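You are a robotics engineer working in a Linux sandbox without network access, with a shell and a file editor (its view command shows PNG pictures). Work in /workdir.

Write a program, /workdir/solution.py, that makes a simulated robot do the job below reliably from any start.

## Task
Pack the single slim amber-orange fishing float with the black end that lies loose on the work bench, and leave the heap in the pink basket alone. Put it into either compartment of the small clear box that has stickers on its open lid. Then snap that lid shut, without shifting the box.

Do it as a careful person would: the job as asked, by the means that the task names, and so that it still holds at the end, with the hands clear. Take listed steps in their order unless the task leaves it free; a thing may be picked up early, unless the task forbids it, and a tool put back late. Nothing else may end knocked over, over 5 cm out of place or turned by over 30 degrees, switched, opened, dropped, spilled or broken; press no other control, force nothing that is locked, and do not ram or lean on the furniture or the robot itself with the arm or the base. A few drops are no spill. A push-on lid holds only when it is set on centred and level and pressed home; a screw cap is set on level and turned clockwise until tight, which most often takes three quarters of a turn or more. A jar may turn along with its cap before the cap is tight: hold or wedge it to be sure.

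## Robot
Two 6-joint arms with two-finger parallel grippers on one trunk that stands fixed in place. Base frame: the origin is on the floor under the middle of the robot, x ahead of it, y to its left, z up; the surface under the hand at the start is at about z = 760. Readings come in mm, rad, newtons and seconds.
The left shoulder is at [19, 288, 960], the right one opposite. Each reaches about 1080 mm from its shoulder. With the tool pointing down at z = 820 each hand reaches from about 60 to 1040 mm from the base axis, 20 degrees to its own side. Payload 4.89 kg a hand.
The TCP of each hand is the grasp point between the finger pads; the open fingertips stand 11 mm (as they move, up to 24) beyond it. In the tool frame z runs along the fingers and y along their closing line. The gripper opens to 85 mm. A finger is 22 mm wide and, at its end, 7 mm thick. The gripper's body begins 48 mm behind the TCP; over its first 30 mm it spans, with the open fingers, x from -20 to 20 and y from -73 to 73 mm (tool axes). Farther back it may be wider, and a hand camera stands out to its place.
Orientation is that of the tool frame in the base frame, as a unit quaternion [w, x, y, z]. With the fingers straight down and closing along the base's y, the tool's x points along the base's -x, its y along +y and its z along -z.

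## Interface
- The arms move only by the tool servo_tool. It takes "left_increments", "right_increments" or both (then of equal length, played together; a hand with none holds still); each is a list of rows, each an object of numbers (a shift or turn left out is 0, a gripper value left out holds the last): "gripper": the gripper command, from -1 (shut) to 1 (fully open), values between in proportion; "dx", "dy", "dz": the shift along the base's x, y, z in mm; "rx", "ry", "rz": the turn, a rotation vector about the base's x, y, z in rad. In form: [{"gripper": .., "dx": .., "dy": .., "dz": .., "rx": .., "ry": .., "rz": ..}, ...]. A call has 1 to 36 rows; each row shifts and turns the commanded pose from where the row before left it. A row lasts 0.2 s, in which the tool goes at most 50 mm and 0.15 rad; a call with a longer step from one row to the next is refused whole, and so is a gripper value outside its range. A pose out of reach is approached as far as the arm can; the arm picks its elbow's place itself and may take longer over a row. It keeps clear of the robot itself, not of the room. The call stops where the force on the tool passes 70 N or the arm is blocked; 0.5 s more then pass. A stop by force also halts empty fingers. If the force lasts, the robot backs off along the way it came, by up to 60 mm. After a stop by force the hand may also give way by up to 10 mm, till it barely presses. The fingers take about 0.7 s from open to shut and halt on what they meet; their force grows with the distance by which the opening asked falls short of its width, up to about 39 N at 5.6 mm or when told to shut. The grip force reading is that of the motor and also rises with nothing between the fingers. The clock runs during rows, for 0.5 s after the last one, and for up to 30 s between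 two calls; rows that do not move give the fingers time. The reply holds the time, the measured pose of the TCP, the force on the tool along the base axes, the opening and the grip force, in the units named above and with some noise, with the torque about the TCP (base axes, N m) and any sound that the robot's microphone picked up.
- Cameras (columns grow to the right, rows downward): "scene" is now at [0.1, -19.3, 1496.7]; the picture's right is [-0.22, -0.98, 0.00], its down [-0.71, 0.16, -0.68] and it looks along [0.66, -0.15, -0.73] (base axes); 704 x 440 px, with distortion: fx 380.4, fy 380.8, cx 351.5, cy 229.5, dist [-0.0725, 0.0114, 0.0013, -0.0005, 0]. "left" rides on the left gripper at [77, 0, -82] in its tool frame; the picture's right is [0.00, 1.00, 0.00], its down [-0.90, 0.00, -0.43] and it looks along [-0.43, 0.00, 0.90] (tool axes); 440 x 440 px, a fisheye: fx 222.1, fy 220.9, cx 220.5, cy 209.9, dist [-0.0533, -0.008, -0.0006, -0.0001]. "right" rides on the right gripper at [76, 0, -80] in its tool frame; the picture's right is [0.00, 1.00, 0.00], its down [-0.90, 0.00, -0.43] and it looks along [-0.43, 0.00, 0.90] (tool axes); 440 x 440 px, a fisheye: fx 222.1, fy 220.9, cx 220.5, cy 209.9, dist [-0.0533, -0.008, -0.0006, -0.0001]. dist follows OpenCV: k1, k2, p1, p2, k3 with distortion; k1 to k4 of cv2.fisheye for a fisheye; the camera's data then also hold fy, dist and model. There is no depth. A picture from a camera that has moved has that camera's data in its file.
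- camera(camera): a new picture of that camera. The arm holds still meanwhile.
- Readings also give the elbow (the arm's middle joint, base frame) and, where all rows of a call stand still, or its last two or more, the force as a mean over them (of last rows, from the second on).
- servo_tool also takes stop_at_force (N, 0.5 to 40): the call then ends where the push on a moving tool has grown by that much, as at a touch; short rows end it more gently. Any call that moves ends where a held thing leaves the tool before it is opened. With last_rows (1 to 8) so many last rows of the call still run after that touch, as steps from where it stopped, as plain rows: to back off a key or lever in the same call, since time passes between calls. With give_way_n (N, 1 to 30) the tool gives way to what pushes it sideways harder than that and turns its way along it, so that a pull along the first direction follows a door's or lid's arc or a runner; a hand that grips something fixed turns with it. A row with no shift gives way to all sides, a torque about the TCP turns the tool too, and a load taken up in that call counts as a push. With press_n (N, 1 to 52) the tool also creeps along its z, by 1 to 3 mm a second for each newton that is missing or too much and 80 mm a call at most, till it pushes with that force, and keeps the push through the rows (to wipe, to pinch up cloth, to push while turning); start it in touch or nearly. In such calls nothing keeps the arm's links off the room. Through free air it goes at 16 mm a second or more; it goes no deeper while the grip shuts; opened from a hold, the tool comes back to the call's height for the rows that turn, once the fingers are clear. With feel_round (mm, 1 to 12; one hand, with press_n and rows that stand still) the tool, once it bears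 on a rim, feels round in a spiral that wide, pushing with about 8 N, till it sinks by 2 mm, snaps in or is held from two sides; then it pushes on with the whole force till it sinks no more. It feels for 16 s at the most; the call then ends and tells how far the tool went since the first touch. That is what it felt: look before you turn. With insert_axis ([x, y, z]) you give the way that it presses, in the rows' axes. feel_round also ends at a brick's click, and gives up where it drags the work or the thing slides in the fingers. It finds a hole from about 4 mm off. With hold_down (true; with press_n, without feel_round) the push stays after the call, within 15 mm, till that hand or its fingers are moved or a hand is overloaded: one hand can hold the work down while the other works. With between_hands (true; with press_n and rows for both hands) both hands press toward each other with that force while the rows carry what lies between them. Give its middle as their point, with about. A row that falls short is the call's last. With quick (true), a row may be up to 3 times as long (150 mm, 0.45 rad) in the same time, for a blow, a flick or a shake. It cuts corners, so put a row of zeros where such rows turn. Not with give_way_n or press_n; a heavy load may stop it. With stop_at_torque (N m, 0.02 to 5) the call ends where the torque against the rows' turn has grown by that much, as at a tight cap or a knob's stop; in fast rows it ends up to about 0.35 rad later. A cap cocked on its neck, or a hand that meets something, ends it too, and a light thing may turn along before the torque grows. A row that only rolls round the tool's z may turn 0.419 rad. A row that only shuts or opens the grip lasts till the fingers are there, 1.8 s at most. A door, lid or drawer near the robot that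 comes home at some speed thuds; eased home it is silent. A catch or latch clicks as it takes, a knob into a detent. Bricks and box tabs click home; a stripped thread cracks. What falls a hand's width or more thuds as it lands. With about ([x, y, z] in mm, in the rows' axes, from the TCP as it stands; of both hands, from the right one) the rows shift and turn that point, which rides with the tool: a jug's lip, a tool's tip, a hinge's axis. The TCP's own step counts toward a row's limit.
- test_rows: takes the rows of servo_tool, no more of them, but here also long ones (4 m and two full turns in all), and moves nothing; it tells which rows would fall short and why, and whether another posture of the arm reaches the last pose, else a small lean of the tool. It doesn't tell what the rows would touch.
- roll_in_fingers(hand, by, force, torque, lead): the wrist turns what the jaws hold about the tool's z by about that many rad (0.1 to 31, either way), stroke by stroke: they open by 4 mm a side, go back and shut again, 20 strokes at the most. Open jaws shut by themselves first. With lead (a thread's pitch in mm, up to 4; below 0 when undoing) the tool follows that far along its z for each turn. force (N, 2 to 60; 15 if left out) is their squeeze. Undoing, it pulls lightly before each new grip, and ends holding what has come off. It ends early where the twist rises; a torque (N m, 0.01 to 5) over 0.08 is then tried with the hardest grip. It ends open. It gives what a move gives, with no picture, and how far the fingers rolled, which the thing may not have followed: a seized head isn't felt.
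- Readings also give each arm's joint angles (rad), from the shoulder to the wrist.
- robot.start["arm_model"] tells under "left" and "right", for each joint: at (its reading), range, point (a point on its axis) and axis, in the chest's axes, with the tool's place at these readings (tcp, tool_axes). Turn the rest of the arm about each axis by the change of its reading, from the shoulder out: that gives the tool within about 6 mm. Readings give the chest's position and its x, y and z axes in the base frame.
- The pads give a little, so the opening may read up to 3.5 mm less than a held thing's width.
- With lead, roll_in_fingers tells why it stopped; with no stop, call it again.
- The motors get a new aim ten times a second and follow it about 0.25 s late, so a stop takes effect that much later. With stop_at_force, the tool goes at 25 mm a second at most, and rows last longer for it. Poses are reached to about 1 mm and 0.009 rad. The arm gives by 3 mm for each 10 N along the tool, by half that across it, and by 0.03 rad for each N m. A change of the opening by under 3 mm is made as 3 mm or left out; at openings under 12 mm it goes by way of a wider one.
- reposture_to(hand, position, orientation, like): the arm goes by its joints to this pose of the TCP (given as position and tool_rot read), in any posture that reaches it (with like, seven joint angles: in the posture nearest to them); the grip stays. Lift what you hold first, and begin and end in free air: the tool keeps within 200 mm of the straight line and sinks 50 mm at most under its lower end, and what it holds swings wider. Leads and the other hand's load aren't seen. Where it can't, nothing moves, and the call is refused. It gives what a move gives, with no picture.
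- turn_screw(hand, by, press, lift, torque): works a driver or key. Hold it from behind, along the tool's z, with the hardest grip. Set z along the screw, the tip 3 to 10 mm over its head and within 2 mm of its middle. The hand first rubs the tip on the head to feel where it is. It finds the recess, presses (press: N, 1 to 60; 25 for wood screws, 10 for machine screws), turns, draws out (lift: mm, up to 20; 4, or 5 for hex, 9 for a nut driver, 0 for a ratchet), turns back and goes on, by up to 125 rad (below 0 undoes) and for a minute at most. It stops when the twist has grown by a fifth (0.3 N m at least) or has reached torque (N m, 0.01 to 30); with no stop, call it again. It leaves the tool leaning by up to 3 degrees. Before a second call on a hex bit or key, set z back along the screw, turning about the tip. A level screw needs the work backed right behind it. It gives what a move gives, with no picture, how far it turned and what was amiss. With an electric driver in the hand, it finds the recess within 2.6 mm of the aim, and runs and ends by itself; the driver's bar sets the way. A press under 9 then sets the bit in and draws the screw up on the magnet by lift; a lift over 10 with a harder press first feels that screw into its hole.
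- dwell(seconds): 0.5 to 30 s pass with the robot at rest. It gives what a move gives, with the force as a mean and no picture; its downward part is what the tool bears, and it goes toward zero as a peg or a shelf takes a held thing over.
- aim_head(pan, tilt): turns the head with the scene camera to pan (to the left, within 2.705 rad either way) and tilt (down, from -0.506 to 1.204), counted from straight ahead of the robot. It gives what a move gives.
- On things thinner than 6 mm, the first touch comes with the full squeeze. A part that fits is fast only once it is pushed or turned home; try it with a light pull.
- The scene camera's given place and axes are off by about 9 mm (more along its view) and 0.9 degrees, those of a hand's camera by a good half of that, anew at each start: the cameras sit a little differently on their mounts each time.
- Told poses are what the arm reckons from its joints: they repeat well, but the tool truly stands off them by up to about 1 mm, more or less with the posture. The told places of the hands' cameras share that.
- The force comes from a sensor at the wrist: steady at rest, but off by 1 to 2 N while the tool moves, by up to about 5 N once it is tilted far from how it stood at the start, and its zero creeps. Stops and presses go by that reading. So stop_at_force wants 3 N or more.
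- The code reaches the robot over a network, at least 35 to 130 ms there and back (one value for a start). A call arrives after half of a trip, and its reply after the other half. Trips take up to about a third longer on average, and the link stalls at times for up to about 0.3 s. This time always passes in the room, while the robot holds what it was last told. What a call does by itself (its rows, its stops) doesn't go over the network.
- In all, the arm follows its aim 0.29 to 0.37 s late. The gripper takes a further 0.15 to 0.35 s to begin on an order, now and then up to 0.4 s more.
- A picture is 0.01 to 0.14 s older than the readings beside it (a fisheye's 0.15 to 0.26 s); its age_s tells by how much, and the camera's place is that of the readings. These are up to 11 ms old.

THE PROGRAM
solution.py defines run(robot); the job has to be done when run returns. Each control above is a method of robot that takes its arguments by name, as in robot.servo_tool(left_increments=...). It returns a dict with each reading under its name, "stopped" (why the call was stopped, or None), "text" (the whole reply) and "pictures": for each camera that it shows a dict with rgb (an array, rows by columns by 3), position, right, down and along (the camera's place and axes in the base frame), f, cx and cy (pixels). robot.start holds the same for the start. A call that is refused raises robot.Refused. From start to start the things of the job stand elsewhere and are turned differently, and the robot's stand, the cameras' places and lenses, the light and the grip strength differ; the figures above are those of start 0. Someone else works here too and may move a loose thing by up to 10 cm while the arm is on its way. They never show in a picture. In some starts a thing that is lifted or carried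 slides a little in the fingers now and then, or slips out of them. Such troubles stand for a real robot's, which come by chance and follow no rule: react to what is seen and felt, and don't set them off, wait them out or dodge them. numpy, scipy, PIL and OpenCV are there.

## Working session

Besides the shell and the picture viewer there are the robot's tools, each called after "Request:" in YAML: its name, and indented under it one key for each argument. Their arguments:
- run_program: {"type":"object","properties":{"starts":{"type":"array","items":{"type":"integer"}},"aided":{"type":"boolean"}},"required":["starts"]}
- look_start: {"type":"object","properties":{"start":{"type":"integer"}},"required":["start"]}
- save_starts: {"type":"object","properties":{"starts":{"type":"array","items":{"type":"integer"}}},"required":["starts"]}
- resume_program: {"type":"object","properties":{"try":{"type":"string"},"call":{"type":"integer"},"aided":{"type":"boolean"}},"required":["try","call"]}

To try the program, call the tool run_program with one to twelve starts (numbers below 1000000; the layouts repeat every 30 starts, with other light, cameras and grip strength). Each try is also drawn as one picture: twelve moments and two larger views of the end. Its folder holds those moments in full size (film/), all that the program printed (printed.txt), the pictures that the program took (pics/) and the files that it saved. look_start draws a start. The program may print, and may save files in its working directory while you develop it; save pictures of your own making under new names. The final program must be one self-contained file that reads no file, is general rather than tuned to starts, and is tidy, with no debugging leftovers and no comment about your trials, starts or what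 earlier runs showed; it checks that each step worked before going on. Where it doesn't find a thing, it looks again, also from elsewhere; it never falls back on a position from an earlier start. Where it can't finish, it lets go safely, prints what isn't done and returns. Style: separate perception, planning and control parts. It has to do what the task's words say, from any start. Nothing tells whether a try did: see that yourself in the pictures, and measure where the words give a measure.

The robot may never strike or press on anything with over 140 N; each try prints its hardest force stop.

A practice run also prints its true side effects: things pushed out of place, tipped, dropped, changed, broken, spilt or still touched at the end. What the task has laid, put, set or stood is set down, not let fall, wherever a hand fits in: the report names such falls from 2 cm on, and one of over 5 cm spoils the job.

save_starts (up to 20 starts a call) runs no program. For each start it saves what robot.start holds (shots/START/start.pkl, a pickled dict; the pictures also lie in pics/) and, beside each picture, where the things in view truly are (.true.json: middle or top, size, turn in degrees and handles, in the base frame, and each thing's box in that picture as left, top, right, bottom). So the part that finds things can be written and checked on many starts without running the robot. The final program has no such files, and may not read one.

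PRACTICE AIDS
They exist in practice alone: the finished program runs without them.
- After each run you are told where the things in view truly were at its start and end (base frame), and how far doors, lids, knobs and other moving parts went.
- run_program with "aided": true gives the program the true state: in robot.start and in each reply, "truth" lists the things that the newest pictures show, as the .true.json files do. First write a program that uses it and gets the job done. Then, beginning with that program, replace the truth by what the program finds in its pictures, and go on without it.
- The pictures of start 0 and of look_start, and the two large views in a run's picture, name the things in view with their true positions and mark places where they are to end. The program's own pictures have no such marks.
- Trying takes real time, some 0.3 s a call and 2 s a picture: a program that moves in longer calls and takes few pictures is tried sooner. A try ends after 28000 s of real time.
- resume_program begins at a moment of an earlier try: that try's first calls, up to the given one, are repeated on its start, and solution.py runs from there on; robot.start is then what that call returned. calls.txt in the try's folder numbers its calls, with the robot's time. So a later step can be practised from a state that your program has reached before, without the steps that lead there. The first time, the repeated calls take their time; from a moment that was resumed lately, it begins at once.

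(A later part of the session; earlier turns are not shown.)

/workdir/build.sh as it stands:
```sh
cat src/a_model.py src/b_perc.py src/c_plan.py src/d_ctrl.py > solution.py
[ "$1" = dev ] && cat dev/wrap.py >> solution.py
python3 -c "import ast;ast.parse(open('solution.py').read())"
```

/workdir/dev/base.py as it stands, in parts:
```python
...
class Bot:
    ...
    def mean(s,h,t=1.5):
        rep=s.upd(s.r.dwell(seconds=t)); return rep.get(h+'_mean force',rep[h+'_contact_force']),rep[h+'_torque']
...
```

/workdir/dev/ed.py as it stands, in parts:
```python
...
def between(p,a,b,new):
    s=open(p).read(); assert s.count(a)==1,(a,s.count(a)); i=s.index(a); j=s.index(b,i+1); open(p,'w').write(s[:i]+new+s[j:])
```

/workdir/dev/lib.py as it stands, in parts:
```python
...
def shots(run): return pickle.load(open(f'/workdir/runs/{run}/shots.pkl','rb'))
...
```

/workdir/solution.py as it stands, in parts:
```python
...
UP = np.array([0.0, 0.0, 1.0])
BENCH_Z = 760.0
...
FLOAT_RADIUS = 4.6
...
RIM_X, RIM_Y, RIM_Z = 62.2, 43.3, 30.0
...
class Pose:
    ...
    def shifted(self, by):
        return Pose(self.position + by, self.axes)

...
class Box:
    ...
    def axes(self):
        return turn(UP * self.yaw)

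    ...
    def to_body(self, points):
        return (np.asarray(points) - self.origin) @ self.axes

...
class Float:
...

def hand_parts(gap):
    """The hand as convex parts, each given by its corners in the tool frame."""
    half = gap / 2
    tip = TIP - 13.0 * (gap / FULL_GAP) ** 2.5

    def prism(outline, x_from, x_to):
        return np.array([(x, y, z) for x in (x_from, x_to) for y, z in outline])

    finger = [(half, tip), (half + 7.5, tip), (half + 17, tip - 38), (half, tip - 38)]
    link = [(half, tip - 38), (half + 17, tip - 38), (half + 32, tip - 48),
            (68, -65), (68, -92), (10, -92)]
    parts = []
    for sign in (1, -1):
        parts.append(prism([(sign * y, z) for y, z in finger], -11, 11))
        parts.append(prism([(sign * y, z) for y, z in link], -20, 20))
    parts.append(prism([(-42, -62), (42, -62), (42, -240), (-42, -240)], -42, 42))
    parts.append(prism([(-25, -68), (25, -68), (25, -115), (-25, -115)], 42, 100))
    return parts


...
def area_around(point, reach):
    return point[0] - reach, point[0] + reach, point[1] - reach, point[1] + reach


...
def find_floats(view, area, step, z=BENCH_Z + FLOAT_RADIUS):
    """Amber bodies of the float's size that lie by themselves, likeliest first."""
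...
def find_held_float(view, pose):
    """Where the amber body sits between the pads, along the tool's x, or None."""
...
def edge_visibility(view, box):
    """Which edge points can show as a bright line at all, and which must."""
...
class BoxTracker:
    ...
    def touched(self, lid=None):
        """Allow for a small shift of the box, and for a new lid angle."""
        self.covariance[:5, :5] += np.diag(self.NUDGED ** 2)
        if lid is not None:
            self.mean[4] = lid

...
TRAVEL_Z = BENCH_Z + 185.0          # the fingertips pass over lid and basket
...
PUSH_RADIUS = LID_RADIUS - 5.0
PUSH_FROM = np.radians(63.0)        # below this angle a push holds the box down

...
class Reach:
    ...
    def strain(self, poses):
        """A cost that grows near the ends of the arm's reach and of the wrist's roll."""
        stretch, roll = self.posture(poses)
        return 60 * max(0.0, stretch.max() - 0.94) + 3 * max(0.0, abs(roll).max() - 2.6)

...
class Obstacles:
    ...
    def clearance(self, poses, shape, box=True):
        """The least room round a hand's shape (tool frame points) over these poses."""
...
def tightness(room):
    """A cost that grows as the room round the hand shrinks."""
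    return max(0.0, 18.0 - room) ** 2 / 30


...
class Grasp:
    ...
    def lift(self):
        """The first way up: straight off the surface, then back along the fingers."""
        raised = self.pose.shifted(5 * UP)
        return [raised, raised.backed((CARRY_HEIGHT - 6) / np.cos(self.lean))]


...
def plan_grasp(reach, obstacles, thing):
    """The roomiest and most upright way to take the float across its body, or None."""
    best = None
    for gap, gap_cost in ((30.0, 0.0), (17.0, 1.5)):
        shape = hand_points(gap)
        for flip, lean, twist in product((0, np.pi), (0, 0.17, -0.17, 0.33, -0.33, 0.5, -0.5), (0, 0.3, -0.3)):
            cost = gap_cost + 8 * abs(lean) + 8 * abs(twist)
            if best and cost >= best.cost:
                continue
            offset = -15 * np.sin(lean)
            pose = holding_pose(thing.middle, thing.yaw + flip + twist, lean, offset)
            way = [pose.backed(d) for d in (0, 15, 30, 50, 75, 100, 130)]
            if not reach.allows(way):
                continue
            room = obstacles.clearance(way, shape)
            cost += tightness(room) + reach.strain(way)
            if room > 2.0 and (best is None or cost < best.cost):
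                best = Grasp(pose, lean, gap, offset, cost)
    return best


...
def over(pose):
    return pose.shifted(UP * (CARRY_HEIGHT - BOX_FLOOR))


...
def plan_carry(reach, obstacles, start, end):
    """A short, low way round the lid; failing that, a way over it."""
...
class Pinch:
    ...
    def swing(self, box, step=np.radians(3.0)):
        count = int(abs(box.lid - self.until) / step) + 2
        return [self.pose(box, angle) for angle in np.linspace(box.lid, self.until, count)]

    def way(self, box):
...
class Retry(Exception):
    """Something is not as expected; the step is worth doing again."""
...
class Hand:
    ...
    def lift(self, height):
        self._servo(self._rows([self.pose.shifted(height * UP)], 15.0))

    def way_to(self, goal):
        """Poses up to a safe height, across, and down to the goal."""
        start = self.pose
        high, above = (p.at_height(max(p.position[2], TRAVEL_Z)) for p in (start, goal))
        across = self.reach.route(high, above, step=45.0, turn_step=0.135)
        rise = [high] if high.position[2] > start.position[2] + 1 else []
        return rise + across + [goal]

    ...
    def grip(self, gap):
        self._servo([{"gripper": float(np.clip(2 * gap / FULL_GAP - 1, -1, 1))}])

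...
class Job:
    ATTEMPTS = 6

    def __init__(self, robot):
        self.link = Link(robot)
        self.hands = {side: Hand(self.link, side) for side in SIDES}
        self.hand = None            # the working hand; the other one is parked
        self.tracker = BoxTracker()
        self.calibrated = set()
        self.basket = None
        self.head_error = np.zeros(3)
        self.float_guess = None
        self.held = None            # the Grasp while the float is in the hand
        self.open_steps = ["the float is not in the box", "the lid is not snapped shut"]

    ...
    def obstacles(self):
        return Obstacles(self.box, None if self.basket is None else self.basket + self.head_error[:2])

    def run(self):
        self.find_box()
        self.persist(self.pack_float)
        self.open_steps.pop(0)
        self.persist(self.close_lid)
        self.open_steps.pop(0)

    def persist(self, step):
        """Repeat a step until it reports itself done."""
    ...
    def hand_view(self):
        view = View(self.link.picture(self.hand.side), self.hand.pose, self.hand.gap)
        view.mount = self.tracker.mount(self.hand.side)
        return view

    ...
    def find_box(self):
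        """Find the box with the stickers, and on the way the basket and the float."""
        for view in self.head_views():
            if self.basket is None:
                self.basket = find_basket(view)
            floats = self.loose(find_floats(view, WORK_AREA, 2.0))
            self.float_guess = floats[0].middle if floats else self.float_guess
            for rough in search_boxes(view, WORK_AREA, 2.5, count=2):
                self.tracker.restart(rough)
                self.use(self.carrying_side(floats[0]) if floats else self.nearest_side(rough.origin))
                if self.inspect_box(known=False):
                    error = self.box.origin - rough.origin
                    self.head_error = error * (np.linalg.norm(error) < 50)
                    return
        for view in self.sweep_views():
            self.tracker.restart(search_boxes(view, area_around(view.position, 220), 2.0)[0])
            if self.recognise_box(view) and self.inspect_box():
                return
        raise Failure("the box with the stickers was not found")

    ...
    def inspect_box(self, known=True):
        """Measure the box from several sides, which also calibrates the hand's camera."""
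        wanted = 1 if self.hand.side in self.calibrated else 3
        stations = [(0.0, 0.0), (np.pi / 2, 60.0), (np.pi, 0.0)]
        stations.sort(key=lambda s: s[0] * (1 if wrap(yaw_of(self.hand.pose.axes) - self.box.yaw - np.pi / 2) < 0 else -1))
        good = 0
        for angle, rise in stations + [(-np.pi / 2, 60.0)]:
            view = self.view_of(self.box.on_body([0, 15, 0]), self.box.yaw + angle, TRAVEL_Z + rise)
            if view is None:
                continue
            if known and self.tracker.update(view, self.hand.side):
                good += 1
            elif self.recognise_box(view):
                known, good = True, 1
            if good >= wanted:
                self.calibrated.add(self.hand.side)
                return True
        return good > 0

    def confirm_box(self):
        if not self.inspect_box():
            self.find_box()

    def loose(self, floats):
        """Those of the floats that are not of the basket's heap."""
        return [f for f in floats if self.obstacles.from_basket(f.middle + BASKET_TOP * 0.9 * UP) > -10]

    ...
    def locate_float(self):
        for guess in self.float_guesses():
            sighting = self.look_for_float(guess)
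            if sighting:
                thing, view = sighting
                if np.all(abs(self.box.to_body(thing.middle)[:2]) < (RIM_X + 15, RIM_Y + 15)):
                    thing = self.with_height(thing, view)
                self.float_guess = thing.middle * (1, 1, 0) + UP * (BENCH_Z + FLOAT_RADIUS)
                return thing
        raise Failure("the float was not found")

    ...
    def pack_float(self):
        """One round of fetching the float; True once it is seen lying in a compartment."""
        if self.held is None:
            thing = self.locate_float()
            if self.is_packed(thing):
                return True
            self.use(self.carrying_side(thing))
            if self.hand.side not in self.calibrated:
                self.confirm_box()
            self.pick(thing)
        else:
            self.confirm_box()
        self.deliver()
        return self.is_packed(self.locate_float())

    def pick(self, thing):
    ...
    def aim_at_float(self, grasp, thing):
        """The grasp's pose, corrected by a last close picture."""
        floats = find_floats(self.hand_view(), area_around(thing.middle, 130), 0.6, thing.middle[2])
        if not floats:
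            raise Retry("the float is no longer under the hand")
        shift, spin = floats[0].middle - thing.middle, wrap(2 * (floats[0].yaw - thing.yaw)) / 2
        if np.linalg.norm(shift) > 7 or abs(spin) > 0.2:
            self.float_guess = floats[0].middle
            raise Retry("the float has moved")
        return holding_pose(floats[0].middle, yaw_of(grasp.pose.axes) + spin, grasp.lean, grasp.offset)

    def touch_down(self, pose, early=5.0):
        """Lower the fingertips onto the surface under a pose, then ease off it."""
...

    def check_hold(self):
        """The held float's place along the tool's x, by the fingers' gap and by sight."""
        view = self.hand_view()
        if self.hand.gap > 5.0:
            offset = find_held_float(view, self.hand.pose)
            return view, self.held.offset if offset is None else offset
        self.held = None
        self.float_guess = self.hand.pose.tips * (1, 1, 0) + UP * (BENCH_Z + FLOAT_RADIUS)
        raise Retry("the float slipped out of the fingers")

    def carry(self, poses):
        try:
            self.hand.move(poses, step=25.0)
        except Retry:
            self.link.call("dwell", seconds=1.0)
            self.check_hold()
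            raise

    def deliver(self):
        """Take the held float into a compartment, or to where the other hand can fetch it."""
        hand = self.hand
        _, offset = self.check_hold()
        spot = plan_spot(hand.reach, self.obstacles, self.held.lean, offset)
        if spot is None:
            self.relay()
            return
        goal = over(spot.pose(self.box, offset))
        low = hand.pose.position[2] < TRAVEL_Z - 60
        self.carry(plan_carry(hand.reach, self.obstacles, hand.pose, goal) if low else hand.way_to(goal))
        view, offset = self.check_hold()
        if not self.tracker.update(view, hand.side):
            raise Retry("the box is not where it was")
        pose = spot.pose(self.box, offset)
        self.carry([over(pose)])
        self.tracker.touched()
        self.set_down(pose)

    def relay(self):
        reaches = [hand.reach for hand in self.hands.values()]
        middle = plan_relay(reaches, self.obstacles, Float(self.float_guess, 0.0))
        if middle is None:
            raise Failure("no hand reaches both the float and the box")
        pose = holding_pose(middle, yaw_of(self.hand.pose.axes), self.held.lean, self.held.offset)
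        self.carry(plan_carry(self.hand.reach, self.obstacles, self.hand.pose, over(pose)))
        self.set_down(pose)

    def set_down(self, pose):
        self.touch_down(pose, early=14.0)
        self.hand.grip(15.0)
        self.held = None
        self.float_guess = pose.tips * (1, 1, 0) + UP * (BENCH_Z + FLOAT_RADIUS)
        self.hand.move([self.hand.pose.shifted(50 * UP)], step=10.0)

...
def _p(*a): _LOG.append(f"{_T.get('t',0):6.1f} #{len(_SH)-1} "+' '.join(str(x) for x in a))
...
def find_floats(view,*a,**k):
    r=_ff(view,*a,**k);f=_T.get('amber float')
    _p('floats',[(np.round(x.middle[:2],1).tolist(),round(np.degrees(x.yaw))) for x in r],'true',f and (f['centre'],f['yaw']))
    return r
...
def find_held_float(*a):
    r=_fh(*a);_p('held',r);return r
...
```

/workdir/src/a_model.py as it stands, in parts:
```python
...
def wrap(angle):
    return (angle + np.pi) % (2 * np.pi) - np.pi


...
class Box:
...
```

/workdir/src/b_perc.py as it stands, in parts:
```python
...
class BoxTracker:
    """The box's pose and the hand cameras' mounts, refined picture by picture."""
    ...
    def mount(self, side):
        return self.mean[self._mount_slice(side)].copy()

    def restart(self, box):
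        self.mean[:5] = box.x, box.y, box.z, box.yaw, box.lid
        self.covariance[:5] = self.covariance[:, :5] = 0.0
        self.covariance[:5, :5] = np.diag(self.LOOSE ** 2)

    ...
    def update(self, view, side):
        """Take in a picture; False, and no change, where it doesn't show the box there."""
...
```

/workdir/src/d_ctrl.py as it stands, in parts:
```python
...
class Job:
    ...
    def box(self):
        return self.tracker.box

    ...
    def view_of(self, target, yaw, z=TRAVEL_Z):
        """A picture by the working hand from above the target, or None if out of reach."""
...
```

```bash
cd /workdir && cat > t12.py <<'E'
from dev.lib import *
import re,sys
rows=[]
for f in sorted(glob.glob('runs/0*/log.txt')):
    if int(f[5:8])<int(sys.argv[1]): continue
    L=open(f).read();m=re.search(r'corner=(\S+), facing=(\S+), lean=(\S+),',L)
    if not m: continue
    S=[p for p in shots(f.split('/')[1]) if 'est' in p and p['est'][0]]
    k=next((i for i,p in enumerate(S) if p['est'][1][4]<1.5),None)
    if k is None: continue
    a,b=Box(*S[k-1]['est'][1][:5]),Box(*S[k]['est'][1][:5])
    e=(b.origin-a.origin)@a.axes;t=''
    ta,tb=tru(S[k-1],'labelled sorting box'),tru(S[k],'labelled sorting box')
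    if ta and tb: t=((np.array(tb['centre'])-ta['centre'])@a.axes)[:2].round(1),tb['yaw']-ta['yaw'],'err',((a.origin-[*ta['centre'][:2],760])@a.axes).round(1)
    rows.append((int(m[1]),*e[:2],np.degrees(wrap(b.yaw-a.yaw)),a.z,np.degrees(b.lid)))
    print(f[5:16],S[k]['cam'][0],m[1],m[3],'est',e[:2].round(1),round(rows[-1][3],1),'z',round(a.z,1),'lid',round(np.degrees(a.lid),1),round(np.degrees(b.lid),1),*t)
R=np.array(rows)
for c in(1,-1): print(c,R[R[:,0]==c].mean(0).round(2),R[R[:,0]==c].std(0).round(2))
E
python3 t12.py 9
```

```text
009_start1/ r -1 0 est [-0.3 -2.2] -0.7 z 759.5 lid 120.0 53.0 [-0.9 -2.7] -1.0 err [-2.1 -0.5 -0.5]
009_start10 r -1 -0.25 est [ 1.5 -1.3] -0.5 z 759.7 lid 119.8 50.1 [ 1.7 -2.5] -1.0 err [ 0.9  0.3 -0.3]
009_start11 r -1 0 est [-1.  -0.9] -0.5 z 760.0 lid 120.3 53.0 [-1. -1.] -1.0 err [-1.6 -0.4  0. ]
009_start12 r -1 0 est [ 0.1 -2.8] -0.7 z 759.5 lid 119.9 50.4 [-0.2 -2.2] 0.0 err [-1.4 -0.4 -0.5]
009_start13 l 1 0 est [0.6 0.5] 0.3 z 759.9 lid 119.8 52.0 [0.8 1.2] 0.0 err [ 0.1  1.2 -0.1]
009_start2/ r 1 0 est [-0.1 -2.1] 0.4 z 759.3 lid 120.3 53.2 [ 0.6 -2.8] 0.0 err [ 1.  -0.1 -0.7]
009_start4/ l 1 0 est [-0.1 -1.1] 0.4 z 760.0 lid 120.5 50.0 [ 1. -2.] 0.0 err [ 0.4 -0.8 -0. ]
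009_start5/ r 1 0 est [ 1.  -1.9] 0.1 z 760.0 lid 120.2 50.3 [ 1.1 -2.8] 0.0 err [ 0.8  0.1 -0. ]
010_start14 l 1 0 est [-2.4 -2.5] 0.9 z 759.1 lid 119.6 53.3 [-2.7 -3.5] 1.0 err [ 0.5 -0.4 -0.9]
010_start15 r 1 0 est [-1.5 -1.4] 0.3 z 760.9 lid 120.0 53.5 [-1.8 -2.6] 1.0 err [-0.  -0.3  0.9]
010_start16 l 1 0 est [-1.  -1.7] 0.6 z 760.0 lid 119.8 50.2 [-1.1 -0.9] 1.0 err [0.5 0.7 0. ]
010_start18 r 1 0 est [ 0.3 -0.5] -0.2 z 759.7 lid 120.0 49.9 [ 0.1 -2.2] 0.0 err [-1.  -0.8 -0.3]
010_start19 r -1 0 est [-0.3 -0.1] -1.1 z 760.3 lid 119.9 48.7 [0. 0.] -1.0 err [-0.1  1.   0.3]
010_start34 l 1 0 est [-0.9 -0.9] 1.1 z 760.0 lid 119.7 49.1 [-0.6 -0.8] 1.0 err [ 0.9 -0.3 -0. ]
010_start40 r -1 -0.25 est [-0.3 -0.7] -0.5 z 760.3 lid 120.0 50.0 [-0.2 -1.4] -1.0 err [0.4 0.2 0.3]
010_start47 l 1 0 est [-0.3 -1.6] 0.9 z 759.2 lid 125.0 49.3 [-0.5 -2.2] 0.0 err [ 0.2  0.  -0.8]
011_start31 r -1 0 est [-0.7 -1.1] -0.8 z 759.6 lid 119.5 49.4
011_start32 r 1 0 est [-0.6 -2. ] 0.4 z 759.8 lid 120.1 50.3
011_start33 r 1 0 est [-0.6 -0.7] 0.5 z 759.6 lid 119.9 49.5
011_start35 r 1 0 est [ 1.7 -0.2] 0.7 z 760.0 lid 120.3 49.1
011_start36 r -1 0 est [-1.2 -0. ] -0.3 z 759.8 lid 119.9 52.4
011_start37 r -1 0.5 est [-0.5 -2.8] 0.2 z 760.3 lid 120.5 51.4
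011_start38 r -1 0 est [-0.1 -1. ] -0.7 z 760.2 lid 119.7 49.2
011_start39 l -1 0 est [-0.6 -0.8] -1.4 z 759.8 lid 120.2 49.9
011_start70 r -1 -0.25 est [ 0.4 -3. ] -0.5 z 760.1 lid 119.8 52.6
011_start77 l 1 0 est [ 1.  -1.8] 1.2 z 759.2 lid 119.4 49.5
1 [ 1.0000e+00 -2.2000e-01 -1.2700e+00  5.5000e-01  7.5976e+02  5.0660e+01] [0.   1.04 0.82 0.38 0.44 1.58]
-1 [-1.0000e+00 -2.3000e-01 -1.3800e+00 -6.4000e-01  7.5993e+02  5.0840e+01] [0.   0.68 0.99 0.37 0.29 1.49]
```

```bash
cd /workdir && cat > t13.py <<'E'
from dev.lib import *
import copy
out=[]
for f in sorted(glob.glob('runs/0*/shots.pkl')):
    if int(f[5:8])<9: continue
    r=f.split('/')[1];S=shots(r);T=None
    for i,p in enumerate(S):
        if p['cam']=='scene': continue
        v=view_of(p)
        if 'est' in p:
            if p['est'][1][4]<1.5: break
            if T is None: T=BoxTracker();T.restart(Box(*p['est'][1][:5]))
            T.update(v,p['cam']);continue
        if T is None: continue
        U=copy.deepcopy(T);v.mount=U.mount(p['cam']);ok=U.update(v,p['cam'])
        d=np.linalg.norm((v.position-T.box.origin)[:2])
        if U.report[2]>25: out.append((int(v.position[2]-760),int(d),ok,U.report[:3],int(U.report[3]),r[4:],i))
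print(len(out),sum(o[2] for o in out))
print('low views',[(o[0],o[1],round(o[3][0]/o[3][2],2)) for o in sorted(out,key=lambda o:o[1]) if o[0]<200 and o[2]])
for o in out:
    if not o[2]: print(o)
E
python3 t13.py
```

```text
98 95
low views [(150, 54, 1.0), (147, 57, 1.0), (150, 112, 0.97), (147, 113, 1.0), (151, 114, 1.0), (146, 115, 1.0), (174, 142, 0.74), (176, 142, 0.74), (176, 143, 0.77), (174, 145, 0.7), (151, 167, 0.74), (146, 168, 0.71), (151, 226, 1.0), (147, 226, 1.0)]
(266, 353, np.False_, (19, 29, 29), 2, 'start5', 4)
(265, 375, np.False_, (21, 37, 37), 7, 'start18', 4)
(266, 363, np.False_, (7, 26, 26), 0, 'start35', 4)
```

```bash
cd /workdir && python3 - <<'E'
from dev.ed import *
sub(C,"PUSH_FROM = ","LID_GIVE = 1.5                      # the pinched lid runs ahead in the pads by so much\nPUSH_FROM = ")
sub(C,'''        count = int(abs(box.lid - self.until) / step) + 2
        return [self.pose(box, angle) for angle in np.linspace(box.lid, self.until, count)]
''','''        shares = np.linspace(0, 1, int(abs(box.lid - self.until) / step) + 2)
        poses = [self.pose(box, box.lid + share * (self.until - box.lid)) for share in shares]
        return [pose.shifted(share * LID_GIVE * box.axes[:, 1]) for pose, share in zip(poses, shares)]
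''')
sub(C,"room = obstacles.clearance(way, shape)\n            cost += tightness(room) + reach.strain(way)\n            if room > 2.0","room = obstacles.clearance([p.shifted(2 * UP) for p in way], shape)\n            cost += tightness(room) + reach.strain(way)\n            if room > 2.0")
sub(D,"ATTEMPTS = 6","ATTEMPTS = 8")
sub(D,"        self.find_box()\n        self.persist(self.pack_float)","        self.persist(self.find_box)\n        self.persist(self.pack_float)")
sub(D,'''< 50)
                    return
''','''< 50)
                    return True
''')
sub(D,'''and self.inspect_box():
                return
''','''and self.inspect_box():
                return True
''')
sub(D,'''    def loose(self, floats):
''','''    def check_box(self, view):
        """Where a picture has the box's place in plain sight, the box has to be there."""
        in_sight = edge_visibility(view, self.box)[1].sum() >= 45
        if in_sight and not self.tracker.update(view, self.hand.side):
            self.box_in_doubt = True
            raise Retry("the box is not where it was")

    def loose(self, floats):
''')
sub(D,'''        if not self.inspect_box():
            self.find_box()
''','''        if not self.inspect_box():
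            self.find_box()
        self.box_in_doubt = False
''')
sub(D,"        self.calibrated = set()\n","        self.calibrated = set()     # the hands whose cameras have measured the box\n        self.box_in_doubt = False\n")
sub(D,'''        if self.held is None:
            thing = self.locate_float()
''','''        if self.box_in_doubt:
            self.confirm_box()
        if self.held is None:
            thing = self.locate_float()
''')
sub(D,'''            self.pick(thing)
        else:
            self.confirm_box()
''','''            self.pick(thing)
''')
sub(D,'''        floats = find_floats(self.hand_view(), area_around(thing.middle, 130), 0.6, thing.middle[2])
''','''        view = self.hand_view()
        self.check_box(view)
        floats = find_floats(view, area_around(thing.middle, 130), 0.6, thing.middle[2])
''')
between(D,"    def check_hold(self):","    def carry(",'''    def check_hold(self):
        """The held float's place along the tool's x; looks at the box as well."""
        view = self.hand_view()
        offset = find_held_float(view, self.hand.pose)
        if offset is None:
            self.hand.grip(0.0)
        if self.hand.gap < 5.0:
            self.held = None
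            self.float_guess = on_bench(self.hand.pose.tips)
            raise Retry("the float slipped out of the fingers")
        self.check_box(view)
        return self.held.offset if offset is None else offset

''')
between(D,"        _, offset = self.check_hold()\n","    def relay(",'''        offset = self.check_hold()
        spot = plan_spot(hand.reach, self.obstacles, self.held.lean, offset)
        if spot is None:
            self.relay()
            return
        goal = over(spot.pose(self.box, offset))
        low = hand.pose.position[2] < TRAVEL_Z - 60
        way = plan_carry(hand.reach, self.obstacles, hand.pose, goal) if low else hand.way_to(goal)
        halt = next(i for i, p in enumerate(way) if np.linalg.norm(p.position - goal.position) < 120)
        for leg in (way[:halt], way[halt:]) if halt > 3 else (way,):
            self.carry(leg)
            offset = self.check_hold()
        pose = spot.pose(self.box, offset)
        self.carry([over(pose)])
        self.tracker.touched()
        self.set_down(pose)

''')
sub(D,'''        self.touch_down(pose, early=14.0)
''','''        try:
            self.touch_down(pose, early=19.0)
        except Retry:
            self.hand.lift(40.0)
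            self.box_in_doubt = True
            raise
''')
sub(D,"self.float_guess = pose.tips * (1, 1, 0) + UP * (BENCH_Z + FLOAT_RADIUS)","self.float_guess = on_bench(pose.tips)")
sub(D,"self.float_guess = thing.middle * (1, 1, 0) + UP * (BENCH_Z + FLOAT_RADIUS)","self.float_guess = on_bench(thing.middle)")
sub(A,'''def hand_parts(gap):''','''def on_bench(point):
    """The middle of a float that lies on the bench under a point."""
    return np.array([point[0], point[1], BENCH_Z + FLOAT_RADIUS])


def hand_parts(gap):''')
E
cat > dev/fault.py <<'E'
# ---- fault injection (dev only) ----
_F={}
_mv=Hand.move
def _m(self,poses,step=46.0):
    j=_F.get('job');k=_F.get('kind')
    if k and k[0]=='slip' and j.held is not None and len(poses)>4:
        b=j.box
        d=[np.max(abs(b.to_body(p.tips)[:2])-(RIM_X,RIM_Y)) for p in poses]
        i=next((i for i,x in enumerate(d) if x<k[1]),None)
        if i is not None:
            _F['kind']=None
            a,c=poses[max(i-1,0)],poses[i];t=np.clip((d[i-1]-k[1])/(d[i-1]-d[i]+1e-9),0,1) if i else 1
            _mv(self,poses[:i]+[Pose(a.position+t*(c.position-a.position),c.axes)],step);self.grip(22.);self.grip(0.);_p('INJECT slip')
            raise Retry('injected')
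    return _mv(self,poses,step)
Hand.move=_m
_pick=Job.pick
def _pk2(self,thing):
    k=_F.get('kind')
    if k and k[0]=='float':
        _F['kind']=None;thing=Float(thing.middle+np.array([k[1],k[2],0.]),thing.yaw+0.7);self.float_guess=thing.middle;_p('INJECT float')
    if k and k[0]=='box':
        _F['kind']=None;self.tracker.mean[:2]+=k[1:3];self.tracker.mean[3]+=k[3];_p('INJECT box')
    return _pick(self,thing)
Job.pick=_pk2
_ps=plan_spot
def plan_spot(reach,*a):
    k=_F.get('kind')
    if k and k[0]=='relay' and reach.base[1]*k[1]>0: return None
    return _ps(reach,*a)
_pg=plan_grasp
def plan_grasp(reach,o,thing):
    k=_F.get('kind')
    if k and k[0]=='relay' and reach.base[1]*k[1]<0 and thing.middle[1]*k[1]>k[2]: return None
    return _pg(reach,o,thing)
_cl=Job.close_lid
def _cl2(self):
    k=_F.get('kind')
    if k and k[0]=='lidbox':
        _F['kind']=None;self.tracker.mean[:2]+=k[1:3];self.tracker.mean[3]+=k[3];_p('INJECT lidbox')
    return _cl(self)
Job.close_lid=_cl2
_jr=Job.run
def _jr2(self):
    _F['job']=self;p=np.array(self.link.robot.start['left_position'])
    _F['kind']=min(FAULTS,key=lambda f:np.linalg.norm(p-f[0]))[1]
    return _jr(self)
Job.run=_jr2
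E
cat > mkfault.py <<'E'
import pickle,sys,os
F=eval(sys.argv[1])
os.system('sh build.sh dev')
T=[(list(pickle.load(open(f'shots/{s}/start.pkl','rb'))['left_position']),k) for s,k in F.items()]
open('solution.py','a').write(f'\nFAULTS={T!r}\n'+open('dev/fault.py').read())
E
python3 mkfault.py "{2:('slip',120),3:('slip',14),5:('slip',0),6:('float',50,60),11:('box',60,-50,0.3),13:('lidbox',-40,70,0.4),1:('relay',1,200)}"; python3 -c "import ast;ast.parse(open('/workdir/solution.py').read())"
```

```text
(no output)
```

Request:
run_program:
  starts: [2,3,5,6,11,13,1]
  aided: true

```text
start 2: the program ran to its end; ended at 155 s after 87 calls; force stops 0; side effects: none; picture: runs/012_start2/film.png
truly, at the start (base frame, mm): amber float middle [554.0, 226.0, 765.0], turned 143.0 degrees; labelled sorting box middle [563.0, -173.0, 775.0], turned -57.0 degrees; labelled sorting box lid middle [625.0, -134.0, 827.0], turned to 120.1 degrees (shut 0.0, open 182.0); mobile phone middle [736.0, -456.0, 764.0], turned -84.0 degrees; white bottle cap middle [790.0, -350.0, 766.0], turned -90.0 degrees; swivel box lid middle [866.0, -498.0, 800.0], turned to -0.0 degrees (shut 0.0, open 182.0); swivel bag middle [865.0, -454.0, 774.0], turned 5.0 degrees; pliers handle middle [882.0, -357.0, 765.0], turned to 0.0 degrees (shut 0.0, open 28.0); flat-nosed pliers middle [882.0, -371.0, 764.0], turned -90.0 degrees; steel rod middle [888.0, -331.0, 762.0], turned -87.0 degrees; swivel box middle [866.0, -498.0, 777.0], turned -87.0 degrees; swivel bag middle [873.0, -542.0, 775.0], turned -2.0 degrees
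truly, at the end (base frame, mm): amber float middle [537.0, -152.0, 768.0], turned 35.0 degrees; labelled sorting box middle [562.0, -174.0, 775.0], turned -57.0 degrees; labelled sorting box lid middle [562.0, -174.0, 796.0], turned to -0.0 degrees (shut 0.0, open 182.0); wooden float middle [846.0, -74.0, 821.0], turned -79.0 degrees; white bottle cap middle [790.0, -350.0, 766.0], turned -90.0 degrees; wooden float middle [851.0, -52.0, 820.0], turned -63.0 degrees; orange float middle [849.0, -52.0, 807.0], turned -85.0 degrees; lime barrel float middle [849.0, -28.0, 822.0], turned -47.0 degrees; mobile phone middle [736.0, -456.0, 764.0], turned -84.0 degrees; red and navy float middle [850.0, -15.0, 814.0], turned -117.0 degrees; wooden float middle [840.0, 16.0, 819.0], turned 90.0 degrees; large lime float middle [866.0, -15.0, 820.0], turned -97.0 degrees; orange float middle [885.0, -33.0, 822.0], turned 4.0 degrees; orange float middle [841.0, 33.0, 812.0], turned 112.0 degrees; red and navy float middle [908.0, -90.0, 810.0], turned -58.0 degrees; small lime float middle [843.0, 62.0, 817.0], turned 72.0 degrees
truly, parts that move: labelled sorting box lid turns from 0 (shut) to 182 (open) degrees: 120.1 at the start, -0 to 120.5 on the way, -0 at the end; swivel box lid turns from 0 (shut) to 182 (open) degrees: -0 at the start, -0 to -0 on the way, -0 at the end; pliers handle turns from 0 (shut) to 28 (open) degrees: 0 at the start, 0 to 0 on the way, 0 at the end
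Trying again: the float slipped out of the fingers.
Done: the float is in the box and the lid is snapped shut.

start 3: the program ran to its end; ended at 78 s after 47 calls; force stops 0; side effects: none; picture: runs/012_start3/film.png
truly, at the start (base frame, mm): amber float middle [751.0, 59.0, 765.0], turned -127.0 degrees; labelled sorting box middle [648.0, -189.0, 775.0], turned 32.0 degrees; labelled sorting box lid middle [609.0, -127.0, 827.0], turned to 120.1 degrees (shut 0.0, open 182.0); mobile phone middle [786.0, -556.0, 764.0], turned -84.0 degrees
truly, at the end (base frame, mm): amber float middle [729.0, -162.0, 765.0], turned -88.0 degrees; labelled sorting box middle [648.0, -189.0, 775.0], turned 32.0 degrees; labelled sorting box lid middle [609.0, -127.0, 827.0], turned to 120.1 degrees (shut 0.0, open 182.0); wooden float middle [896.0, -174.0, 821.0], turned -79.0 degrees; large lime float middle [926.0, -48.0, 827.0], turned 6.0 degrees; orange float middle [935.0, -133.0, 822.0], turned 4.0 degrees; wooden float middle [929.0, -104.0, 815.0], turned 81.0 degrees; pink float middle [924.0, -147.0, 809.0], turned 170.0 degrees; orange float middle [929.0, -68.0, 808.0], turned -82.0 degrees; orange float middle [929.0, -30.0, 815.0], turned 24.0 degrees; orange float middle [951.0, -70.0, 822.0], turned 32.0 degrees; large lime float middle [946.0, -89.0, 809.0], turned -4.0 degrees; wooden float middle [952.0, -87.0, 822.0], turned 54.0 degrees; orange float middle [935.0, -182.0, 810.0], turned -71.0 degrees; orange float middle [942.0, -166.0, 814.0], turned -77.0 degrees; pink float middle [953.0, -112.0, 815.0], turned 39.0 degrees
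truly, parts that move: labelled sorting box lid turns from 0 (shut) to 182 (open) degrees: 120.1 at the start, 120.1 to 120.1 on the way, 120.1 at the end; pliers handle turns from 0 (shut) to 28 (open) degrees: 0 at the start, 0 to 0 on the way, 0 at the end
Trying again: the float slipped out of the fingers.
Trying again: there is no room to take the float.
Trying again: there is no room to take the float.
Trying again: there is no room to take the float.
Trying again: there is no room to take the float.
Trying again: there is no room to take the float.
Trying again: there is no room to take the float.
Trying again: there is no room to take the float.
Not done: the float is not in the box and the lid is not snapped shut (too many attempts).

start 5: the program ran to its end; ended at 138 s after 72 calls; force stops 0; side effects: none; picture: runs/012_start5/film.png
truly, at the start (base frame, mm): amber float middle [817.0, 230.0, 765.0], turned 146.0 degrees; labelled sorting box middle [548.0, 41.0, 775.0], turned -112.0 degrees; labelled sorting box lid middle [617.0, 13.0, 827.0], turned to 120.1 degrees (shut 0.0, open 182.0)
truly, at the end (base frame, mm): amber float middle [558.0, 65.0, 768.0], turned -145.0 degrees; labelled sorting box middle [549.0, 41.0, 775.0], turned -112.0 degrees; labelled sorting box lid middle [549.0, 41.0, 796.0], turned to -0.0 degrees (shut 0.0, open 182.0); small lime float middle [893.0, 12.0, 817.0], turned 72.0 degrees; wooden float middle [890.0, -34.0, 819.0], turned 90.0 degrees; orange float middle [891.0, -17.0, 812.0], turned 112.0 degrees; pink float middle [893.0, -8.0, 799.0], turned -93.0 degrees; lime barrel float middle [899.0, -78.0, 822.0], turned -47.0 degrees; red and navy float middle [907.0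, -14.0, 818.0], turned -163.0 degrees; red and navy float middle [900.0, -65.0, 814.0], turned -117.0 degrees; large lime float middle [926.0, 2.0, 827.0], turned 6.0 degrees; orange float middle [922.0, 29.0, 807.0], turned 1.0 degrees; wooden float middle [901.0, -102.0, 820.0], turned -63.0 degrees; orange float middle [929.0, 20.0, 815.0], turned 24.0 degrees; wooden float middle [896.0, -124.0, 821.0], turned -79.0 degrees; large lime float middle [916.0, -65.0, 820.0], turned -97.0 degrees
truly, parts that move: labelled sorting box lid turns from 0 (shut) to 182 (open) degrees: 120.1 at the start, -0 to 120.1 on the way, -0 at the end
Trying again: the float slipped out of the fingers.
Done: the float is in the box and the lid is snapped shut.

start 6: the program ran to its end; ended at 156 s after 79 calls; force stops 0; side effects: none; picture: runs/012_start6/film.png
truly, at the start (base frame, mm): amber float middle [511.0, 38.0, 765.0], turned 34.0 degrees; labelled sorting box middle [673.0, -230.0, 775.0], turned 71.0 degrees; labelled sorting box lid middle [604.0, -206.0, 827.0], turned to 120.1 degrees (shut 0.0, open 182.0); mobile phone middle [736.0, -506.0, 764.0], turned -84.0 degrees; white bottle cap middle [790.0, -400.0, 766.0], turned -90.0 degrees; red jar lid middle [750.0, -720.0, 767.0], turned -90.0 degrees; swivel box lid middle [866.0, -548.0, 800.0], turned to -0.0 degrees (shut 0.0, open 182.0); swivel bag middle [865.0, -504.0, 774.0], turned 5.0 degrees; swivel box middle [866.0, -548.0, 777.0], turned -87.0 degrees; small lime float middle [924.0, 22.0, 819.0], turned 79.0 degrees; swivel bag middle [873.0, -592.0, 775.0], turned -2.0 degrees; wooden float middle [928.0, -52.0, 823.0], turned -85.0 degrees; pink basket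 middle [939.0, -61.0, 842.0], turned -86.0 degrees; small lime float middle [928.0, -83.0, 829.0], turned 64.0 degrees; flat-nosed pliers middle [882.0, -421.0, 764.0], turned -90.0 degrees; pliers handle middle [882.0, -407.0, 765.0], turned to 0.0 degrees (shut 0.0, open 28.0)
truly, at the end (base frame, mm): amber float middle [670.0, -263.0, 768.0], turned 161.0 degrees; labelled sorting box middle [674.0, -231.0, 775.0], turned 71.0 degrees; labelled sorting box lid middle [673.0, -231.0, 796.0], turned to -0.0 degrees (shut 0.0, open 182.0); orange float middle [868.0, -132.0, 815.0], turned -41.0 degrees; wooden float middle [883.0, -161.0, 810.0], turned 172.0 degrees; orange float middle [857.0, -116.0, 812.0], turned -141.0 degrees; orange float middle [885.0, -132.0, 810.0], turned -71.0 degrees; small lime float middle [860.0, -88.0, 814.0], turned -19.0 degrees; wooden float middle [893.0, -158.0, 801.0], turned 176.0 degrees; orange float middle [898.0, -146.0, 804.0], turned -37.0 degrees; orange float middle [892.0, -117.0, 814.0], turned -77.0 degrees; white bottle cap middle [790.0, -400.0, 766.0], turned -90.0 degrees; red and navy float middle [908.0, -140.0, 810.0], turned -58.0 degrees; pink float middle [874.0, -97.0, 809.0], turned 170.0 degrees; pink float middle [873.0, -111.0, 798.0], turned -143.0 degrees; red and navy float middle [850.0, -65.0, 814.0], turned -117.0 degrees
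truly, parts that move: labelled sorting box lid turns from 0 (shut) to 182 (open) degrees: 120.1 at the start, -0 to 120.1 on the way, -0 at the end; swivel box lid turns from 0 (shut) to 182 (open) degrees: -0 at the start, -0 to -0 on the way, -0 at the end; pliers handle turns from 0 (shut) to 28 (open) degrees: 0 at the start, 0 to 0 on the way, 0 at the end
Trying again: the float has moved.
Done: the float is in the box and the lid is snapped shut.

start 11: the program ran to its end; ended at 154 s after 76 calls; force stops 0; side effects: none; picture: runs/012_start11/film.png
truly, at the start (base frame, mm): amber float middle [624.0, 158.0, 765.0], turned 46.0 degrees; labelled sorting box middle [640.0, -151.0, 775.0], turned 90.0 degrees; labelled sorting box lid middle [566.0, -151.0, 827.0], turned to 120.1 degrees (shut 0.0, open 182.0); mobile phone middle [786.0, -456.0, 764.0], turned -84.0 degrees; white bottle cap middle [840.0, -350.0, 766.0], turned -90.0 degrees; swivel box lid middle [916.0, -498.0, 800.0], turned to -0.0 degrees (shut 0.0, open 182.0); swivel bag middle [915.0, -454.0, 774.0], turned 5.0 degrees; pink float middle [969.0, 28.0, 819.0], turned -50.0 degrees; swivel box middle [916.0, -498.0, 777.0], turned -87.0 degrees; flat-nosed pliers middle [932.0, -371.0, 764.0], turned -90.0 degrees; pliers handle middle [932.0, -357.0, 765.0], turned to 0.0 degrees (shut 0.0, open 28.0)
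truly, at the end (base frame, mm): amber float middle [646.0, -182.0, 768.0], turned -180.0 degrees; labelled sorting box middle [640.0, -151.0, 775.0], turned 90.0 degrees; labelled sorting box lid middle [640.0, -151.0, 796.0], turned to -0.0 degrees (shut 0.0, open 182.0); wooden float middle [896.0, -74.0, 821.0], turned -79.0 degrees; wooden float middle [901.0, -52.0, 820.0], turned -63.0 degrees; lime barrel float middle [899.0, -28.0, 822.0], turned -47.0 degrees; orange float middle [899.0, -52.0, 807.0], turned -85.0 degrees; red and navy float middle [900.0, -15.0, 814.0], turned -117.0 degrees; wooden float middle [890.0, 16.0, 819.0], turned 90.0 degrees; orange float middle [903.0, -20.0, 799.0], turned -47.0 degrees; large lime float middle [916.0, -15.0, 820.0], turned -97.0 degrees; large lime float middle [911.0, 7.0, 810.0], turned 37.0 degrees; orange float middle [891.0, 33.0, 812.0], turned 112.0 degrees; orange float middle [909.0, 21.0, 814.0], turned 42.0 degrees; white bottle cap middle [840.0, -350.0, 766.0], turned -90.0 degrees; lime barrel float middle [959.0, -59.0, 817.0], turned 79.0 degrees
truly, parts that move: labelled sorting box lid turns from 0 (shut) to 182 (open) degrees: 120.1 at the start, -0 to 120.8 on the way, -0 at the end; swivel box lid turns from 0 (shut) to 182 (open) degrees: -0 at the start, -0 to -0 on the way, -0 at the end; pliers handle turns from 0 (shut) to 28 (open) degrees: 0 at the start, 0 to 0 on the way, 0 at the end
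Trying again: the box is not where it was.
Done: the float is in the box and the lid is snapped shut.

start 13: the program ran to its end; ended at 141 s after 70 calls; force stops 0; side effects: none; picture: runs/012_start13/film.png
truly, at the start (base frame, mm): amber float middle [524.0, 171.0, 765.0], turned -25.0 degrees; labelled sorting box middle [519.0, 48.0, 775.0], turned 79.0 degrees; labelled sorting box lid middle [446.0, 62.0, 827.0], turned to 120.1 degrees (shut 0.0, open 182.0); wooden float middle [840.0, -34.0, 819.0], turned 90.0 degrees; wooden float middle [883.0, -161.0, 810.0], turned 172.0 degrees; orange float middle [885.0, -83.0, 822.0], turned 4.0 degrees; knotted bead bag middle [973.0, 398.0, 856.0], turned -93.0 degrees; orange float middle [892.0, -117.0, 814.0], turned -77.0 degrees; maroon bead bag middle [968.0, 462.0, 853.0], turned -93.0 degrees; lime barrel float middle [909.0, -108.0, 817.0], turned 79.0 degrees; pink float middle [903.0, -62.0, 815.0], turned 39.0 degrees; white bottle cap middle [790.0, -400.0, 766.0], turned -90.0 degrees; small paper bag middle [991.0, 465.0, 852.0]; wooden float middle [902.0, -37.0, 822.0], turned 54.0 degrees; wooden float middle [918.0, -73.0, 822.0], turned 36.0 degrees; small lime float middle [928.0, -83.0, 829.0], turned 64.0 degrees
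truly, at the end (base frame, mm): amber float middle [518.0, 17.0, 768.0], turned 168.0 degrees; labelled sorting box middle [518.0, 48.0, 775.0], turned 79.0 degrees; labelled sorting box lid middle [517.0, 48.0, 796.0], turned to -0.0 degrees (shut 0.0, open 182.0); small lime float middle [928.0, -83.0, 829.0], turned 64.0 degrees; pink basket middle [939.0, -61.0, 842.0], turned -86.0 degrees
truly, parts that move: labelled sorting box lid turns from 0 (shut) to 182 (open) degrees: 120.1 at the start, -0 to 120.1 on the way, -0 at the end
Done: the float is in the box and the lid is snapped shut.

start 1: the program ran to its end; ended at 191 s after 94 calls; force stops 0; side effects: none; picture: runs/012_start1/film.png
truly, at the start (base frame, mm): amber float middle [575.0, 265.0, 765.0], turned 176.0 degrees; labelled sorting box middle [475.0, -87.0, 775.0], turned -116.0 degrees; labelled sorting box lid middle [542.0, -119.0, 827.0], turned to 120.1 degrees (shut 0.0, open 182.0); white bottle cap middle [740.0, -350.0, 766.0], turned -90.0 degrees; mobile phone middle [686.0, -456.0, 764.0], turned -84.0 degrees; pliers handle middle [832.0, -357.0, 765.0], turned to 0.0 degrees (shut 0.0, open 28.0); flat-nosed pliers middle [832.0, -371.0, 764.0], turned -90.0 degrees; steel rod middle [838.0, -331.0, 762.0], turned -87.0 degrees; swivel box lid middle [816.0, -498.0, 800.0], turned to -0.0 degrees (shut 0.0, open 182.0); swivel bag middle [815.0, -454.0, 774.0], turned 5.0 degrees; swivel box middle [816.0, -498.0, 777.0], turned -87.0 degrees; swivel bag middle [823.0, -542.0, 775.0], turned -2.0 degrees; frosted sorting box middle [932.0, -199.0, 805.0], turned -89.0 degrees; wooden float middle [886.0, -83.0, 818.0], turned 53.0 degrees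; wooden float middle [856.0, 65.0, 819.0], turned -28.0 degrees; orange float middle [886.0, -68.0, 813.0], turned 27.0 degrees
truly, at the end (base frame, mm): amber float middle [485.0, -56.0, 768.0], turned -27.0 degrees; labelled sorting box middle [476.0, -86.0, 775.0], turned -117.0 degrees; labelled sorting box lid middle [476.0, -86.0, 796.0], turned to -0.0 degrees (shut 0.0, open 182.0); wooden float middle [796.0, -74.0, 821.0], turned -79.0 degrees; wooden float middle [801.0, -52.0, 820.0], turned -63.0 degrees; wooden float middle [790.0, 16.0, 819.0], turned 90.0 degrees; lime barrel float middle [859.0, -58.0, 817.0], turned 79.0 degrees
truly, parts that move: labelled sorting box lid turns from 0 (shut) to 182 (open) degrees: 120.1 at the start, -0 to 120.1 on the way, -0 at the end; pliers handle turns from 0 (shut) to 28 (open) degrees: 0 at the start, 0 to 0 on the way, 0 at the end; swivel box lid turns from 0 (shut) to 182 (open) degrees: -0 at the start, -0 to -0 on the way, -0 at the end
Done: the float is in the box and the lid is snapped shut.
```

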